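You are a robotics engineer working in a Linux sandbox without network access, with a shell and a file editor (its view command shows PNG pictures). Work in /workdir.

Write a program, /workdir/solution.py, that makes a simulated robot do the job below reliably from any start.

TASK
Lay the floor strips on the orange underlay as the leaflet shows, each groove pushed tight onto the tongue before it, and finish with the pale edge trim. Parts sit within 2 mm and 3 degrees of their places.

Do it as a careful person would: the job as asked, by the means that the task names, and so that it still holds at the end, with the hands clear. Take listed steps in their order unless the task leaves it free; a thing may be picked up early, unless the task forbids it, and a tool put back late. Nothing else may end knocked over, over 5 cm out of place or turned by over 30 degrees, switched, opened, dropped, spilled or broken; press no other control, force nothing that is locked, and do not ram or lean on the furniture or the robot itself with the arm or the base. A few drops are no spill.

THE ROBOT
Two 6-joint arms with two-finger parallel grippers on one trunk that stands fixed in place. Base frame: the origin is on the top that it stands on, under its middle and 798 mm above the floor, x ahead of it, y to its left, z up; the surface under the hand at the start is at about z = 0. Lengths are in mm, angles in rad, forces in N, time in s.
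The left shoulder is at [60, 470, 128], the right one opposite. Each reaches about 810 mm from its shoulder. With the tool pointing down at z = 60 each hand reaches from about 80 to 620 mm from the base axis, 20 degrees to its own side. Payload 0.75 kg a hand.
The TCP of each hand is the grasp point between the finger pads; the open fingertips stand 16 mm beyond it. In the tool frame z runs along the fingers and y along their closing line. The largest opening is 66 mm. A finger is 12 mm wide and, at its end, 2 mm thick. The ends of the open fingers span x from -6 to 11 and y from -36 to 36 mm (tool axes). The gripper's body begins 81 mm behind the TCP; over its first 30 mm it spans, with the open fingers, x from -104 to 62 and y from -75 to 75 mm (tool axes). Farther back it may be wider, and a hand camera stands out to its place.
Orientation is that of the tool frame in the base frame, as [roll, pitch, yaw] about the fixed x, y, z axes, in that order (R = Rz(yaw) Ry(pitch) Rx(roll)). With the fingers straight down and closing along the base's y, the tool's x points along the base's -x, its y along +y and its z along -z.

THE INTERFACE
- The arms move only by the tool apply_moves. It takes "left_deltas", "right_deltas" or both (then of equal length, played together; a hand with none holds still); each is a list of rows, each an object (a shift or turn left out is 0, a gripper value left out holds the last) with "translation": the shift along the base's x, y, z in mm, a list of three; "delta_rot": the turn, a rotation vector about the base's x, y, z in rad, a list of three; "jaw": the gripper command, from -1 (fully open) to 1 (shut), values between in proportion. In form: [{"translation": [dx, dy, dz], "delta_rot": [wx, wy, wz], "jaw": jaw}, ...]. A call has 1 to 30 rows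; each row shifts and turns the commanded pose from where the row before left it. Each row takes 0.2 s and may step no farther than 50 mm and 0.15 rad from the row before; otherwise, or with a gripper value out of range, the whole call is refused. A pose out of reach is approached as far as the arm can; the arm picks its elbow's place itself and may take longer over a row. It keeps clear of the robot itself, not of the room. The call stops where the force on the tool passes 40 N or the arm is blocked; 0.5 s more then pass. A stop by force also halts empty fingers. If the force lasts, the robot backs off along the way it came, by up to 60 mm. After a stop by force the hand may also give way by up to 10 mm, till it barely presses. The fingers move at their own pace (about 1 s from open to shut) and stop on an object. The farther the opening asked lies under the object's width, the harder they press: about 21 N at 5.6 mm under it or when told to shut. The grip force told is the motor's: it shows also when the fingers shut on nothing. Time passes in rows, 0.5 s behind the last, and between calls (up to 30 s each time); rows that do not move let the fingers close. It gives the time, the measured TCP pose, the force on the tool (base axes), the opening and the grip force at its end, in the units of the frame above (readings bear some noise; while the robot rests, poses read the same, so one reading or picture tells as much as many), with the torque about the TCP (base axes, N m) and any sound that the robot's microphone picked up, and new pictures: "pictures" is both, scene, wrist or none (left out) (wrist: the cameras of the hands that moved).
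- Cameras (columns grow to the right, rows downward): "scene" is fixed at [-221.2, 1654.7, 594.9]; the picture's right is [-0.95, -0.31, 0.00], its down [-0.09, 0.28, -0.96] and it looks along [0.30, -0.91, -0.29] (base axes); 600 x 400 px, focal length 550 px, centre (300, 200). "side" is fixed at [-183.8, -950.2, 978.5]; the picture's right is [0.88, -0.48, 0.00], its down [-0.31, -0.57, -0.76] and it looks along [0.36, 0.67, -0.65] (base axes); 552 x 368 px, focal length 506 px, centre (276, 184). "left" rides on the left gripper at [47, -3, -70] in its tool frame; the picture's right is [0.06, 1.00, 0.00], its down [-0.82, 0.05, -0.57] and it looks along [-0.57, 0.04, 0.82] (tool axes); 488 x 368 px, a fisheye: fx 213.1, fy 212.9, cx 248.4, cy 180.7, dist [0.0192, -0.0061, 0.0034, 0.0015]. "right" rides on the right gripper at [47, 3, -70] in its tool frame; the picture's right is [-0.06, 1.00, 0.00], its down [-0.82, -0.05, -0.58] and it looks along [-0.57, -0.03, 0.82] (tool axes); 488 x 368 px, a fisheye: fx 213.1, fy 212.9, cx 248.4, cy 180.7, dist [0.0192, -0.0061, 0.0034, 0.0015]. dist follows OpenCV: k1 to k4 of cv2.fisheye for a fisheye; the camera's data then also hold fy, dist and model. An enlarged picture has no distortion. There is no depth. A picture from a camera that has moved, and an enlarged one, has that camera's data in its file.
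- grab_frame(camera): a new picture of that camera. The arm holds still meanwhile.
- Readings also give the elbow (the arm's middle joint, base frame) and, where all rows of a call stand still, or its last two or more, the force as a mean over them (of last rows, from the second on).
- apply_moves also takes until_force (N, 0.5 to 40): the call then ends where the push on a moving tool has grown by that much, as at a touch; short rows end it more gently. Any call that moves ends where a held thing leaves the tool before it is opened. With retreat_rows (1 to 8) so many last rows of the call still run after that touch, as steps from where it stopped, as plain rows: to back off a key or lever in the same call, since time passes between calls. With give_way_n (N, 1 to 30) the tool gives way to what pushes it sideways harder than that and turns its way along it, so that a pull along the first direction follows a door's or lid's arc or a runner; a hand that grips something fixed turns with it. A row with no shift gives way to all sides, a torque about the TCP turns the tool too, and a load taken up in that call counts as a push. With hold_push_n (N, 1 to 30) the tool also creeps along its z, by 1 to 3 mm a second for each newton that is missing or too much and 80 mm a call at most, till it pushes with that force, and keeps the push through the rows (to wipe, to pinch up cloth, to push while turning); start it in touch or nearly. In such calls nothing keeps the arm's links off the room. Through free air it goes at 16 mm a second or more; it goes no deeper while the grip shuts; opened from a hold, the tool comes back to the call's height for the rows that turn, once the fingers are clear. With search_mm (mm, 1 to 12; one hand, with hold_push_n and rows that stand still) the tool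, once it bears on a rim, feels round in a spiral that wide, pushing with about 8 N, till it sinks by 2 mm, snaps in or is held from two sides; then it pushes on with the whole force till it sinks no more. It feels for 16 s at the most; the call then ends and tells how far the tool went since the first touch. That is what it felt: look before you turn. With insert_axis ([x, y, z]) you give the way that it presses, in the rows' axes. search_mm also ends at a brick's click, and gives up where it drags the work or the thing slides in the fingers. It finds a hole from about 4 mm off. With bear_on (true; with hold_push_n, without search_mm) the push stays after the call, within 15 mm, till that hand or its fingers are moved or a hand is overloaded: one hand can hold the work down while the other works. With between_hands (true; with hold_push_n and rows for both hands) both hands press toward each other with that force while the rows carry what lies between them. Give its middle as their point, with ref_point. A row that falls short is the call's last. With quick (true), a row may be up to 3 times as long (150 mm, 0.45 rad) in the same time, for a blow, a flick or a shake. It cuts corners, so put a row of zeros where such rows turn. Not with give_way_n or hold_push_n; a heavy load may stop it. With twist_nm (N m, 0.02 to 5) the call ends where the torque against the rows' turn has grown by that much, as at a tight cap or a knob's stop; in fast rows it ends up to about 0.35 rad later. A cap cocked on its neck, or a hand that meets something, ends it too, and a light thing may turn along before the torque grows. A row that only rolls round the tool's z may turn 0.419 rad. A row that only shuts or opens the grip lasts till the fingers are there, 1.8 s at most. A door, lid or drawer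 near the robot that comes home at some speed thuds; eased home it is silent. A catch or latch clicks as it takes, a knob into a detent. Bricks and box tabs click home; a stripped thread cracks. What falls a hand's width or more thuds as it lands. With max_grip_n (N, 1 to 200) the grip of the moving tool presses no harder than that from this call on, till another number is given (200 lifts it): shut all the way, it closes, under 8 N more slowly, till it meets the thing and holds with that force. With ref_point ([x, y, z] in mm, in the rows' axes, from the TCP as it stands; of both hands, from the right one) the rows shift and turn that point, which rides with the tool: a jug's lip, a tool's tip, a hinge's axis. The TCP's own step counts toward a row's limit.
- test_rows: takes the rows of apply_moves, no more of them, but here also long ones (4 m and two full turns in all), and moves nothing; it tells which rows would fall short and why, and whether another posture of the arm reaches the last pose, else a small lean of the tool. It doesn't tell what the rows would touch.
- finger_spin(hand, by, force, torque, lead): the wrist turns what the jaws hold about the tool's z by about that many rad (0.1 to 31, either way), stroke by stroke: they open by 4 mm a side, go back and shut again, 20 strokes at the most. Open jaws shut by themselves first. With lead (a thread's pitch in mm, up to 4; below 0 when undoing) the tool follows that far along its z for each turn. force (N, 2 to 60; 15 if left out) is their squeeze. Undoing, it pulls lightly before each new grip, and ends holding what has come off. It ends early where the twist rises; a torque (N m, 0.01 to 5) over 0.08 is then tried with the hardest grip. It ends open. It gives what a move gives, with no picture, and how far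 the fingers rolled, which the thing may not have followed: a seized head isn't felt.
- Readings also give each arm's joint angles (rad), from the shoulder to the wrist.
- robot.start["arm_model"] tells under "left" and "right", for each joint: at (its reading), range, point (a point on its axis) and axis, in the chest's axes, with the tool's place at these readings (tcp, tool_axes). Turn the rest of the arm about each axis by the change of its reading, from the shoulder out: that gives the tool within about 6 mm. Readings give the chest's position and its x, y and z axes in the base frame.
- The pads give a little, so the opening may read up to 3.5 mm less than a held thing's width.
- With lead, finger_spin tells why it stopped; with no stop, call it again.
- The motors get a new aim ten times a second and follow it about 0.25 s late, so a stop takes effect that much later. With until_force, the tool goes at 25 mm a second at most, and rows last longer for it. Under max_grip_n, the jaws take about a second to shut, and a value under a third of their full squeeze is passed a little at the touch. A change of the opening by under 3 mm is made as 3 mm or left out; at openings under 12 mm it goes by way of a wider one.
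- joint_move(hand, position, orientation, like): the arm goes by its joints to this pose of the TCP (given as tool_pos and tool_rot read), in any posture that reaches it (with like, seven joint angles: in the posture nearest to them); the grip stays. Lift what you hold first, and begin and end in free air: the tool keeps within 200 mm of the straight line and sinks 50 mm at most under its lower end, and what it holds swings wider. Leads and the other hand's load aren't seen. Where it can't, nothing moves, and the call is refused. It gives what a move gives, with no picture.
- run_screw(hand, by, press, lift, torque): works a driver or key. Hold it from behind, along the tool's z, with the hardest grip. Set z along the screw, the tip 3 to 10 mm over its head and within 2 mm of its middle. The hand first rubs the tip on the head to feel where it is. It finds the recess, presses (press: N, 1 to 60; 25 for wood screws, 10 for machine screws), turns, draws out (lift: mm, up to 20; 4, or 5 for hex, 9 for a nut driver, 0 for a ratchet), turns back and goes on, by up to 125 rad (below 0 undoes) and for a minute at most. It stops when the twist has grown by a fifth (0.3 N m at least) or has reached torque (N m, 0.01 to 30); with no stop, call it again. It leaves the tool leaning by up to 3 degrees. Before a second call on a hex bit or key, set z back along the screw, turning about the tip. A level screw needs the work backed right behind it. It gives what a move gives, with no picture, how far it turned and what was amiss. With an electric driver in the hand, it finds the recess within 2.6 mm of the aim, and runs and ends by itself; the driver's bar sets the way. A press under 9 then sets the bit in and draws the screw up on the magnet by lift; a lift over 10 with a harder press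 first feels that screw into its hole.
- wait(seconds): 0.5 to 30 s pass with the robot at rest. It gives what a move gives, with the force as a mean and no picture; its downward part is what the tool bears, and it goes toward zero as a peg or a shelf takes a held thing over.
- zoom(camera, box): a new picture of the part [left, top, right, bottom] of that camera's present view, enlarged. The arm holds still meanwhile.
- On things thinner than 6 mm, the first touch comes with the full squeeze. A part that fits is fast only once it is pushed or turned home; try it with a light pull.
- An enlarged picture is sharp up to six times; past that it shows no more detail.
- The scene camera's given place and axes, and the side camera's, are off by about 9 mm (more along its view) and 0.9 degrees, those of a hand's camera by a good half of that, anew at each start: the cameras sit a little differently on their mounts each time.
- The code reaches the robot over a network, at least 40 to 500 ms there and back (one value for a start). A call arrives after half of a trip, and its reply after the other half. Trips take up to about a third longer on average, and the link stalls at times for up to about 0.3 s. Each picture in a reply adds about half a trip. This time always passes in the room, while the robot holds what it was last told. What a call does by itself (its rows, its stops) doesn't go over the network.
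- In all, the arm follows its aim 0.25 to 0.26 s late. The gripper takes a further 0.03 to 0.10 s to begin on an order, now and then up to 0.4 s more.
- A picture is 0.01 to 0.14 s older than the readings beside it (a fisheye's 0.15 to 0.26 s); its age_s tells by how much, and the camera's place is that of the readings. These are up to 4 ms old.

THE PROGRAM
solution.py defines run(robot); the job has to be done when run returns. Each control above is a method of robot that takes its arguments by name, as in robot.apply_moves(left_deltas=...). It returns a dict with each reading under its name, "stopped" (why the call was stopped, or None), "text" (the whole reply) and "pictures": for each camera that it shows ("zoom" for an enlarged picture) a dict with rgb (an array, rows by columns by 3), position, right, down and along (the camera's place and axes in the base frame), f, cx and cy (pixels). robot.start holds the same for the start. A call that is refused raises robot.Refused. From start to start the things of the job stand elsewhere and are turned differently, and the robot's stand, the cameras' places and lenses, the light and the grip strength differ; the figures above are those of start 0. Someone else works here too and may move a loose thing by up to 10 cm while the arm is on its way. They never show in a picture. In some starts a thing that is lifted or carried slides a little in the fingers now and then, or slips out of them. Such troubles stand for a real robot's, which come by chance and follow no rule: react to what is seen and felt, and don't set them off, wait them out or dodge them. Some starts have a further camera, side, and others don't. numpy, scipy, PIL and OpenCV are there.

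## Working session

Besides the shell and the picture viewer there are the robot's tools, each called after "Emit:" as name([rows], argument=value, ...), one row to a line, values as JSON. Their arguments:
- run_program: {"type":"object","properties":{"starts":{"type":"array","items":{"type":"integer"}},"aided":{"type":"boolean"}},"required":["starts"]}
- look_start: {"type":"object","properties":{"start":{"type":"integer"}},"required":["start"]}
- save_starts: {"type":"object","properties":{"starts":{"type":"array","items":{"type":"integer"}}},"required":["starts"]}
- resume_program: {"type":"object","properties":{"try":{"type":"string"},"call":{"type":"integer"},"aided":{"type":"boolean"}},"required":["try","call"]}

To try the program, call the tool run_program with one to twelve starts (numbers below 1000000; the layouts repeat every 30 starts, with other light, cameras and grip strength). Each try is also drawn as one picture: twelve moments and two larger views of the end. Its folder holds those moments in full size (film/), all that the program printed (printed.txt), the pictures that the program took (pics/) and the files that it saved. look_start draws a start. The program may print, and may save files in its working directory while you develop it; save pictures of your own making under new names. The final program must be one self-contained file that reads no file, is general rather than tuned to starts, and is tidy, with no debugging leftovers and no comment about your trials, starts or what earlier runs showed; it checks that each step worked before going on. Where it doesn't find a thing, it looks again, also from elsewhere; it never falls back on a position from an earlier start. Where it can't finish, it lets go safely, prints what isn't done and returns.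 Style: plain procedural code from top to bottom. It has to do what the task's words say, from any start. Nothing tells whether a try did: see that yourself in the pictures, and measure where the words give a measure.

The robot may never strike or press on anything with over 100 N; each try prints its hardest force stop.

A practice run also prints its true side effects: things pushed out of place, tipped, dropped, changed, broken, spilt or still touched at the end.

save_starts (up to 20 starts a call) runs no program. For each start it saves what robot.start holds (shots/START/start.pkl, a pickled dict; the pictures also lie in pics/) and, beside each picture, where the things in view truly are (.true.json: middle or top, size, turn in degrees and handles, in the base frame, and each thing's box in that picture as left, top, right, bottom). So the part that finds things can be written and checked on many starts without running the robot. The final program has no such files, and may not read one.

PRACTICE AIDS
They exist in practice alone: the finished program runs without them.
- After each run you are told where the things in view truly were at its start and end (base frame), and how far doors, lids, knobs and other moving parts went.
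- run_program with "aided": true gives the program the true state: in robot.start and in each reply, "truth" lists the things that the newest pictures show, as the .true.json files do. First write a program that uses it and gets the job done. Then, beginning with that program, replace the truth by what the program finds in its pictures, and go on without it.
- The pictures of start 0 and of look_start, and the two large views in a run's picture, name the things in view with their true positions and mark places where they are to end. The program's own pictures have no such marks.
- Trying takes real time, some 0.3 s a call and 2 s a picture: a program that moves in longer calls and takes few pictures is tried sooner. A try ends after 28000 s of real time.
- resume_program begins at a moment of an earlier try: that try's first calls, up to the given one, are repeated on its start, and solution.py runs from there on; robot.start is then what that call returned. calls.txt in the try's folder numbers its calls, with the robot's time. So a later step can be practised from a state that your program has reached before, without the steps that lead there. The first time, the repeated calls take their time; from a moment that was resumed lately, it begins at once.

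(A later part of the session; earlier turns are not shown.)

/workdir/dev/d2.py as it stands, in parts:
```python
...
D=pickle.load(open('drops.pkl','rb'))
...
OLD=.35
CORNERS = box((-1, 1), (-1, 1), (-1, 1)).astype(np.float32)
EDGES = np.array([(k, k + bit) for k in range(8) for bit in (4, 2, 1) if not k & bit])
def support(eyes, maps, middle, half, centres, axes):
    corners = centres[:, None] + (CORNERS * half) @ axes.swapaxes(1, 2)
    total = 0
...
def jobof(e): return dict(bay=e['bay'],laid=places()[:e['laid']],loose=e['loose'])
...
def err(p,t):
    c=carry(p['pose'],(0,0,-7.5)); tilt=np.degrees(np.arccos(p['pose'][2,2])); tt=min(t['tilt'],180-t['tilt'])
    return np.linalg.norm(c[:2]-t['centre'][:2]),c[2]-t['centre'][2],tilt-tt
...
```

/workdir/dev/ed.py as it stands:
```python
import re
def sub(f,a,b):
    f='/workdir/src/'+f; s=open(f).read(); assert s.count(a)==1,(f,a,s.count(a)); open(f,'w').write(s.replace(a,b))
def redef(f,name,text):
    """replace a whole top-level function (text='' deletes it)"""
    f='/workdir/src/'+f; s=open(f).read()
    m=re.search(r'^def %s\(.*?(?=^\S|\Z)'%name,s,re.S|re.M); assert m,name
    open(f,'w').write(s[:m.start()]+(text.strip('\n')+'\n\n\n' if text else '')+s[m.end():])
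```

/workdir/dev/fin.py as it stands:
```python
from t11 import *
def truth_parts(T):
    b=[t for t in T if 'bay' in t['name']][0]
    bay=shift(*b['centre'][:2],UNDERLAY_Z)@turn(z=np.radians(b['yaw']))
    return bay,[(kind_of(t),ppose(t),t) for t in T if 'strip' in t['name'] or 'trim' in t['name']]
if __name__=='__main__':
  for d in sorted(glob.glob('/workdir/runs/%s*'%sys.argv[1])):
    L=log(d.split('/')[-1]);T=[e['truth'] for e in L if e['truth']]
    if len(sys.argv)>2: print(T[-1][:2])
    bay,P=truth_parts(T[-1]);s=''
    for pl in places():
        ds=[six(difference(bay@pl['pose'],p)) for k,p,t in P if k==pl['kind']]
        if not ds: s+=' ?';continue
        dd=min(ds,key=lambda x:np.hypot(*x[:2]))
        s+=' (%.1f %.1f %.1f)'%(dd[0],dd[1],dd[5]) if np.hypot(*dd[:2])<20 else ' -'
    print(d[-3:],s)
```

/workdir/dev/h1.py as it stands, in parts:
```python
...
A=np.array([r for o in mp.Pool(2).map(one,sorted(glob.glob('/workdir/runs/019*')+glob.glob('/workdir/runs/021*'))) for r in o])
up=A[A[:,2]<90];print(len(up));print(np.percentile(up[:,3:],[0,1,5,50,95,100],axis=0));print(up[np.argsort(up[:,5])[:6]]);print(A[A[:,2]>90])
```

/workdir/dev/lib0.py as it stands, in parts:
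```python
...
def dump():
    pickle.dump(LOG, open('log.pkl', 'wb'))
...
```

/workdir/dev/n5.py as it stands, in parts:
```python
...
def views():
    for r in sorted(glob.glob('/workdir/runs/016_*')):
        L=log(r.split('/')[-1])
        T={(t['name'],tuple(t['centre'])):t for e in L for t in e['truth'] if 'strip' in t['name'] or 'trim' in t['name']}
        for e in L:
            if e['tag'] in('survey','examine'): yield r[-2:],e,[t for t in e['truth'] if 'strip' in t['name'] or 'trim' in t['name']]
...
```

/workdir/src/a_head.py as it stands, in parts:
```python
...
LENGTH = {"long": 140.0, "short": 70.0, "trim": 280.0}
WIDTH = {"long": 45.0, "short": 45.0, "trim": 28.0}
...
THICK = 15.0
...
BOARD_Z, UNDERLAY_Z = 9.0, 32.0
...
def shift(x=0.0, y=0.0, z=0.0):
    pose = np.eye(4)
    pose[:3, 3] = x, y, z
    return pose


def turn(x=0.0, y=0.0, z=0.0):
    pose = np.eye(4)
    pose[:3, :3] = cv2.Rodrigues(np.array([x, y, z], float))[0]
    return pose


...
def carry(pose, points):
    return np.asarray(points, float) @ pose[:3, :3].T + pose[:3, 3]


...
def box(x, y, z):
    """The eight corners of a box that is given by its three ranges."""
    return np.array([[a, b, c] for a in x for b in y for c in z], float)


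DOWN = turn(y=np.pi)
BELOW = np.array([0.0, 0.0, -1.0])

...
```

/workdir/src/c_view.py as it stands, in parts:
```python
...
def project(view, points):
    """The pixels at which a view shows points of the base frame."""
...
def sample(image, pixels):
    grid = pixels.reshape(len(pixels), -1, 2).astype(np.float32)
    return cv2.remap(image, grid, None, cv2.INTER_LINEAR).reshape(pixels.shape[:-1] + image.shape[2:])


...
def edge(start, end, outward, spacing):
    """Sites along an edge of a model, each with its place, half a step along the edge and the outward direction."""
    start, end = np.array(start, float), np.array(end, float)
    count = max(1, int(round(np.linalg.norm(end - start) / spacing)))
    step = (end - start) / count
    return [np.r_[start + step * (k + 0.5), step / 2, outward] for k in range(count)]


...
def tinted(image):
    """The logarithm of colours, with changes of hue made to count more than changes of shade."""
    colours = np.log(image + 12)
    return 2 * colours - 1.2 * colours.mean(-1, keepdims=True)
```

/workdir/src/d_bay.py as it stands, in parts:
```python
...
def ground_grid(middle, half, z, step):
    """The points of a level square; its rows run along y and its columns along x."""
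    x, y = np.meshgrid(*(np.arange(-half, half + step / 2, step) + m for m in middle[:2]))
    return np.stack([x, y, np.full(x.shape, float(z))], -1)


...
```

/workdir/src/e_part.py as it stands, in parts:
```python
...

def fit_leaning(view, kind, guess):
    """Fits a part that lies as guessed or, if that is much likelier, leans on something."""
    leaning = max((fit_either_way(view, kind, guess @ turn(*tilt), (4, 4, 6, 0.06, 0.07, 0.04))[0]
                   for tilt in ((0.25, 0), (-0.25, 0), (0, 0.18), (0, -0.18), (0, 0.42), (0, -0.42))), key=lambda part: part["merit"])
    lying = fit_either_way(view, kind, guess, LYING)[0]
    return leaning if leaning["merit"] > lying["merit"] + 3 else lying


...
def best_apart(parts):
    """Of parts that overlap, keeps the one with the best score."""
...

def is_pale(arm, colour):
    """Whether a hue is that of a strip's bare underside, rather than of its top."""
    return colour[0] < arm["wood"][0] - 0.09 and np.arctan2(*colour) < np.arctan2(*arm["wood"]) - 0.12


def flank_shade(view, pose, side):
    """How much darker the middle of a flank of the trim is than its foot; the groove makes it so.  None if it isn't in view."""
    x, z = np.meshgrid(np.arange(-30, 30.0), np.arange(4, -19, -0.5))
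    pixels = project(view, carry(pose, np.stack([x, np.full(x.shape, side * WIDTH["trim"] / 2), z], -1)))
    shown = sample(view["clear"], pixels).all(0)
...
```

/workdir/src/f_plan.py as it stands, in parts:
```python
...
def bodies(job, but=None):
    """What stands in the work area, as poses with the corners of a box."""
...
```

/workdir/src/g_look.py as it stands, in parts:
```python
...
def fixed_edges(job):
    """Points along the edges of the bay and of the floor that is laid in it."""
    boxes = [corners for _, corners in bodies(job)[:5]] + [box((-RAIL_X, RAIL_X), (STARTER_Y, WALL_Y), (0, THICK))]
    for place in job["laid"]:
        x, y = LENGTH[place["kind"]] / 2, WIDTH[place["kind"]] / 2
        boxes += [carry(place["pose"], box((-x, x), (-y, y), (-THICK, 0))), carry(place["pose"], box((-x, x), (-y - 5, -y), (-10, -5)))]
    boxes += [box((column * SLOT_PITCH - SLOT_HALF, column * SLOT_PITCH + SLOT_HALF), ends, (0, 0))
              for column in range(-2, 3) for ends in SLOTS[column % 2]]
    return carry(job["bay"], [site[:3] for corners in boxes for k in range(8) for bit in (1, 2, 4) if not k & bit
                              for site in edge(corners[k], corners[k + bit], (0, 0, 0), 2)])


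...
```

```bash
cd /workdir/dev && cat >> h1.py <<'E'
for r in np.unique(A[:,0]):
  for w in np.unique(up[up[:,0]==r][:,6]):
    a=up[(up[:,0]==r)&(up[:,6]==w)];print(int(r),len(a),a[0,6:],np.percentile(a[:,3],[0,50,100]),np.percentile(a[:,5],[0,50,100]),a[a[:,3]>.13][:3,1])
E
OMP_NUM_THREADS=1 python3 -W ignore h1.py | tail -36
```

```text
120 4 [0.29 0.36] [-0.    0.01  0.03] [-0.04 -0.03  0.01] []
120 10 [0.39 0.36] [0.   0.02 0.04] [-0.07 -0.02  0.  ] []
121 4 [0.35 0.4 ] [-0.01  0.03  0.04] [-0.07 -0.02  0.01] []
121 6 [0.4  0.44] [-0.01  0.01  0.03] [-0.03 -0.01  0.02] []
122 4 [0.4  0.43] [-0.04  0.    0.02] [-0.02  0.    0.02] []
122 7 [0.4  0.39] [-0.    0.03  0.05] [-0.06 -0.01  0.01] []
123 6 [0.42 0.46] [-0.02 -0.    0.01] [-0.03 -0.02  0.03] []
123 5 [0.44 0.51] [-0.03 -0.    0.  ] [-0.02  0.03  0.04] []
124 6 [0.35 0.4 ] [-0.01  0.02  0.05] [-0.01  0.03  0.3 ] []
124 69 [0.44 0.39] [-0.02  0.34  0.39] [-0.05  0.11  0.22] [142. 144. 146.]
125 15 [0.42 0.41] [-0.34  0.02  0.38] [-0.2  -0.01  0.13] [111. 114. 117.]
125 8 [0.42 0.48] [-0.11  0.01  0.02] [-0.01  0.    0.02] []
126 6 [0.37 0.37] [-0.01  0.02  0.03] [-0.04 -0.02  0.01] []
126 6 [0.4  0.39] [-0.03 -0.01  0.02] [-0.03  0.    0.03] []
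127 5 [0.37 0.35] [0.   0.01 0.04] [-0.06 -0.01  0.01] []
127 9 [0.41 0.39] [-0.02  0.01  0.36] [-0.03  0.    0.16] [106.]
128 5 [0.4  0.42] [-0.05 -0.01  0.01] [-0.01  0.01  0.03] []
128 6 [0.41 0.38] [-0.02  0.01  0.03] [-0.03 -0.01  0.02] []
129 7 [0.39 0.42] [-0.01  0.04  0.05] [-0.05 -0.05  0.01] []
129 3 [0.4  0.49] [-0.01  0.02  0.02] [-0.02  0.01  0.03] []
130 6 [0.41 0.43] [-0.01  0.01  0.03] [-0.02 -0.    0.04] []
130 5 [0.45 0.47] [-0.05  0.02  0.04] [-0.11 -0.    0.04] []
131 3 [0.42 0.42] [0.   0.01 0.04] [-0.02 -0.    0.02] []
131 2 [0.42 0.47] [-0.02 -0.    0.01] [-0.08 -0.05 -0.01] []
151 5 [0.37 0.41] [-0.01  0.01  0.04] [-0.05 -0.01  0.01] []
151 8 [0.44 0.46] [-0.12  0.01  0.02] [-0.05 -0.01  0.06] []
152 9 [0.38 0.46] [-0.01  0.02  0.08] [-0.02  0.    0.05] []
152 9 [0.42 0.4 ] [-0.05  0.01  0.04] [-0.06 -0.    0.06] []
154 7 [0.39 0.39] [0.02 0.04 0.07] [-0.03  0.02  0.07] []
154 12 [0.42 0.37] [-0.01  0.01  0.03] [-0.06 -0.04  0.01] []
157 9 [0.4  0.41] [-0.01  0.02  0.03] [-0.    0.02  0.05] []
157 7 [0.41 0.36] [-0.06  0.01  0.04] [-0.06 -0.02  0.02] []
159 4 [0.36 0.36] [0.01 0.04 0.05] [-0.07 -0.05 -0.02] []
159 5 [0.41 0.49] [-0.02  0.    0.03] [-0.02 -0.01  0.06] []
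161 4 [0.34 0.4 ] [0.02 0.03 0.06] [-0.06  0.01  0.02] []
161 5 [0.39 0.42] [-0.01  0.01  0.04] [-0.04 -0.03 -0.01] []
```

```bash
cd /workdir/dev && cp -r ../src src_v2 && cat > ed1.py <<'E'
from ed import *
sub('a_head.py','''DOWN = turn(y=np.pi)
''','''CORNERS = box((-1, 1), (-1, 1), (-1, 1))
EDGES = np.array([(k, k + bit) for k in range(8) for bit in (1, 2, 4) if not k & bit])
DOWN = turn(y=np.pi)
''')
redef('e_part.py','fit_leaning','')
redef('e_part.py','is_pale','''
def is_pale(arm, colour):
    """Whether a hue is that of a strip's bare underside, rather than of its top."""
    return colour[0] < arm["wood"][0] - 0.06 and np.arctan2(*colour) < np.arctan2(*arm["wood"]) - 0.15


def is_steep(part):
    return part["pose"][2, 2] < 0.72
''')
s=open('/workdir/src/e_part.py').read().rstrip('\n')+'''


# ---------------------------------------------------------------- parts that have tumbled

MAP_HALF, MAP_STEP = 270.0, 1.35


def cells(points, middle):
    """Where points lie in a map of the ground round middle, as column + row * 1j."""
    x, y = np.moveaxis(np.clip(points[..., :2] - middle + MAP_HALF, 0, 2 * MAP_HALF) / MAP_STEP + 0.5, -1, 0)
    return x + 1j * y


def edge_maps(view, middle, fixed):
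    """Maps of the edges in a view, cast onto the ground, in three degrees of blur and for 16 directions.

    Edges that pass through the fixed points count less.
    """
    pixels = project(view, ground_grid(middle, MAP_HALF, 0, MAP_STEP))
    down, across = np.gradient(tinted(sample(view["image"], pixels)), axis=(0, 1))
    tensor = ndimage.gaussian_filter(((across + 1j * down) ** 2).sum(2), 1)
    strength = np.sqrt(np.abs(tensor))
    worth = np.maximum(strength - 0.02, 0) * (strength > 1.1 * ndimage.gaussian_filter(strength, 1.5))
    known = cv2.erode(sample(view["clear"], pixels), np.ones((5, 5)))
    new = np.isinf(cKDTree(project(view, fixed)).query(pixels, distance_upper_bound=2.0)[0])
    worth = worth / (worth + 0.025) * known * np.where(new, 1, 0.35)
    ways = [np.float32(worth * np.exp(-5 - 5 * np.cos(np.angle(tensor) - angle))) for angle in np.arange(16) * np.pi / 8]
    near = [[cv2.GaussianBlur(cv2.dilate(way, np.ones((size, size))), (0, 0), size / 2.5) for way in ways] for size in (5, 3, 2)]
    return np.array([[(way - 0.12 - 0.6 * cv2.GaussianBlur(way, (0, 0), 9)) * known for way in blurred] for blurred in near])


def height_map(obstacles, middle):
    """How high the board and the obstacles on it stand, with the rims of the obstacles left out."""
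    heights = np.full(ground_grid(middle, MAP_HALF, 0, MAP_STEP).shape[:2], BOARD_Z, np.float32)
    for top in sorted((carry(pose, corners[1::2]) for pose, corners in obstacles), key=lambda top: top[:, 2].min()):
        spots = cells(top, middle)
        cv2.fillConvexPoly(heights, cv2.convexHull(np.c_[spots.real, spots.imag].astype(np.int32)), top[:, 2].min())
    return cv2.erode(heights, np.ones((7, 7)))


def sunk(heights, middle, half, centres, axes):
    """How deep each of many boxes reaches under a map of heights."""
    points = centres[:, None] + (box((-1, 0, 1), (-1, 0, 1), (-1, 1)) * half) @ axes.swapaxes(1, 2)
    spots = cells(points, middle)
    return (heights[spots.imag.astype(int), spots.real.astype(int)] - points[..., 2]).max(1)


def support(eye, maps, middle, half, centres, axes):
    """How well the edges that each of many boxes shows to an eye are met in its maps."""
    corners = centres[:, None] + (CORNERS * half) @ axes.swapaxes(1, 2)
    shown = ((eye - centres)[:, None] @ axes * CORNERS[EDGES].mean(1) > half + 12).any(2)
    spots = cells(eye + (corners - eye) * eye[2] / (eye[2] - corners[..., 2:]), middle).astype(np.complex64)
    start, run = spots[:, EDGES[:, 0]], spots[:, EDGES[:, 1]] - spots[:, EDGES[:, 0]]
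    way = np.rint(np.angle(run) * 16 / np.pi).astype(int) % 16
    met = [maps[way, spot.imag.astype(int), spot.real.astype(int)] for spot in (start + share * run for share in (0.08, 0.29, 0.5, 0.71, 0.92))]
    return (np.mean(met, 0) * np.sqrt(np.abs(run)) * shown).sum(1)


def tumbled_parts(views, kind, middle, spread, obstacles, fixed):
    """Finds parts that lie in any way on the obstacles round a point, with boxes that climb toward the edges in several views.

    Gives them with their upper face as the top, the plainest first.
    """
    chance, count = np.random.default_rng(len(views)), 200000
    half, heights = np.array([LENGTH[kind], WIDTH[kind], THICK]) / 2, height_map(obstacles, middle)
    seen = [(view["camera"][:3, 3], edge_maps(view, middle, fixed)) for view in views]

    def merits(blur):
        met = np.mean([support(eye, maps[blur], middle, half, centres, axes) for eye, maps in seen], 0)
        return met - np.maximum(sunk(heights, middle, half, centres, axes) - 3, 0)

    angles = np.c_[chance.standard_t(2, (count, 2)) * (0.4, 12 / half[0]), chance.uniform(0, np.pi, count)]
    centres, axes = np.c_[chance.normal(middle, spread, (count, 2)), np.zeros(count)], Rotation.from_euler("xyz", angles).as_matrix()
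    centres[:, 2] = sunk(heights, middle, half, centres, axes) + 3 * chance.standard_t(2, count).clip(-1, 8)
    merit = merits(0)
    for stage, count in enumerate(np.geomspace(4000, 100, 24).astype(int)):
        order = np.argsort(-merit)[:3 * count]
        kinds = np.c_[centres[order] / 5, 3 * np.abs(axes[order, 2, 1:])].round()
        best = np.repeat(order[np.sort(np.unique(kinds, axis=0, return_index=True)[1])[:count]], 12)
        steps = chance.standard_t(3, (len(best), 6)) * (5, 2, 4, 0.15, 5 / half[0], 2 / half[0]) * chance.choice([0.15, 0.4, 1], (len(best), 1))
        steps[::12] = 0
        centres = centres[best] + np.einsum("nij,nj->ni", axes[best], steps[:, :3])
        axes = axes[best] @ Rotation.from_rotvec(steps[:, 3:]).as_matrix()
        merit = merits(stage // 8)
        best = merit.reshape(-1, 12).argmax(1) + np.arange(0, len(best), 12)
        centres, axes, merit = centres[best], axes[best], merit[best]
    poses = [shift(*centre) @ turn(*Rotation.from_matrix(way).as_rotvec()) for centre, way in zip(centres, axes)]
    return best_apart([{"kind": kind, "pose": pose @ turn(x=np.pi * (pose[2, 2] < 0)) @ shift(z=THICK / 2), "score": score / 20}
                       for pose, score in zip(poses, merit)])


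'''
open('/workdir/src/e_part.py','w').write(s)
sub('g_look.py','''    return carry(job["bay"], [site[:3] for corners in boxes for k in range(8) for bit in (1, 2, 4) if not k & bit
                              for site in edge(corners[k], corners[k + bit], (0, 0, 0), 2)])''',
'''    return carry(job["bay"], [site[:3] for corners in boxes for ends in corners[EDGES] for site in edge(*ends, (0, 0, 0), 2)])''')
E
python3 ed1.py && cat > d4.py <<'E'
from fin import *
import d2
from d2 import D,err,jobof
def one(i):
    x=D[i];views=[V(e) for e in x['es']];t0=time.time();job=jobof(x['es'][0])
    F=tumbled_parts(views,x['kind'],x['mid'][:2],45,bodies(job),fixed_edges(job))
    s=''
    for p in F[:4]:
        e=err(p,x['fell']);T=[t for t in x['es'][-1]['truth'] if x['kind'] in t['name']]
        s+=' %s%.2f'%('*' if e[0]<10 else 'o' if min(err(p,t)[0] for t in T)<10 else '',p['score'])+('(%.0f %.0f %.0f)'%e if e[0]<20 else '')
    return i,F,'%d %s %s %s %d %.0fs'%(i,x['run'],x['n'],x['kind'],x['fell']['tilt'],time.time()-t0)+s
if __name__=='__main__':
    import multiprocessing as mp
    cv2.setNumThreads(0)
    R={}
    for i,F,s in mp.Pool(2).imap(one,[int(a) for a in sys.argv[1:]] or range(len(D))): print(s,flush=True);R[i]=F
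    pickle.dump(R,open('d2.pkl','wb'))
E
OMP_NUM_THREADS=1 OPENBLAS_NUM_THREADS=1 python3 -W ignore d4.py
```

```text
0 151 0 long 16 4s *0.68(4 0 1) o0.42 0.39 0.32
1 151 1 short 2 4s *0.61(3 4 9) 0.26 0.26 0.24
2 151 2 long 15 4s *0.71(5 1 -9) o0.56 0.42 0.23
3 151 3 short 9 4s *0.54(3 -5 2) 0.36 0.35 0.31
4 151 4 short 8 3s *0.75(3 0 2) 0.42 0.36 0.35
5 151 5 short 8 4s *0.60(3 -1 0) 0.34 0.32 0.29
6 151 6 short 7 3s *0.64(4 -2 -1) 0.35 0.34 0.26
7 151 7 trim 20 4s *1.29(4 -2 -11) 0.50 0.50
8 151 8 short 90 3s *0.61(2 1 -0) 0.42 0.36 0.33
9 151 9 short 61 4s *0.86(4 -1 -0) o0.63 0.35 0.34
10 152 0 long 20 3s o0.80 *0.53(3 -2 -6) 0.45 0.43
11 152 1 short 17 4s *0.59(3 -4 0) 0.36 0.28 0.27
12 152 2 short 11 4s *0.78(3 3 0) o0.57 0.33 0.32
13 152 3 short 0 4s *0.55(3 1 3) o0.48 0.33 0.28
14 152 4 long 168 4s *0.58(5 -1 1) 0.47 0.43 0.36
15 152 5 trim 3 4s *1.12(3 3 -2) 0.47
16 152 6 long 12 4s *0.68(4 6 -3) 0.46 0.40 0.30
17 152 8 short 0 4s *0.65(3 -0 3) o0.39 0.33 0.19
18 152 9 short 6 3s *0.74(3 1 3) 0.54 0.35 0.30
19 152 10 trim 20 4s 0.61 0.47 0.33 0.28
20 152 12 short 15 3s 0.60 o0.55 0.46 *0.40(3 3 -5)
21 152 13 long 6 3s *0.73(1 9 4) 0.41 0.36 0.34
22 152 14 short 14 4s o0.84 0.46 0.42 0.34
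23 152 15 long 19 3s o0.78 *0.59(2 2 -3) 0.58 0.42
24 154 0 short 11 4s *0.83(6 3 -9) 0.29 0.24 o0.23
25 154 1 short 0 3s *0.60(3 -0 6) 0.32 0.31 0.28
26 154 3 long 6 4s *0.86(5 3 2) 0.51 0.36 0.34
27 154 4 short 8 3s *0.59(4 2 3) o0.48 0.33 0.31
28 154 5 trim 17 4s *0.88(9 3 -3) 0.40 0.35
29 154 6 long 32 3s *0.58(1 5 -0) o0.52 0.35 0.32
30 154 7 short 4 4s *0.56(7 -0 -0) 0.53 0.41 0.36
31 154 8 short 0 3s *0.73(3 0 1) o0.58 0.46 0.45
32 154 9 long 11 4s *0.64(4 6 5) 0.39 0.32 0.32
33 154 12 long 4 3s *0.92(3 -1 -0) 0.39 0.35 0.35
34 154 13 long 6 4s *0.65(5 1 -0) o0.59 0.49 0.45
35 157 0 short 0 3s *1.00(2 2 8) 0.38 0.36 0.31
36 157 1 long 0 3s *0.83(5 -1 1) 0.43 o0.42 0.36
37 157 2 long 20 4s *0.95(5 1 -7) 0.39 o0.38 0.37
38 157 3 long 15 3s o0.60 o0.39 o0.38 0.33
39 157 4 short 7 3s o0.62 *0.52(4 -2 4) 0.44 0.32
40 157 6 short 7 3s *0.69(1 0 -6) 0.41 0.37 0.35
41 157 7 long 10 4s o1.03 *0.88(5 0 -3) o0.41 0.37
42 157 8 short 9 3s o0.66 *0.63(2 1 -1) 0.39 0.37
43 157 9 long 14 3s *1.00(2 3 2) o0.88 0.34 0.32
44 157 10 short 16 3s *0.71(3 -2 -7) 0.26 0.24 0.23
45 157 11 long 25 3s *0.73(3 2 -3) o0.55 o0.43 0.38
46 157 12 short 8 3s *0.79(1 16 -3) 0.30 0.27 0.26
47 157 13 short 23 3s *0.68(3 -1 -2) o0.61 0.30 0.22
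48 157 14 short 24 3s o0.61 o0.61 *0.40(4 -3 -8) 0.27
49 159 0 short 180 3s *0.81(1 7 8) 0.33 0.33 0.32
50 159 1 short 36 3s *0.83(1 1 -0) o0.42 0.28 0.28
51 159 2 short 0 3s o0.76 o0.65 *0.61(5 1 5) 0.22
52 159 3 short 37 3s *0.81(2 5 -2) o0.73 o0.46 0.29
53 159 4 long 18 3s *0.81(6 0 2) 0.46 0.27 0.22
54 161 0 short 15 3s *0.74(3 -2 -2) 0.45 0.43 0.37
55 161 1 long 158 4s *0.81(1 3 -9) 0.42 0.40 0.39
56 161 2 short 13 3s *0.62(1 -0 1) o0.28 0.26 0.25
57 161 3 short 13 3s *0.55(2 1 -9) o0.50 0.28 0.27
58 161 4 long 15 3s *0.77(3 2 -5) o0.57 0.53 0.42
```

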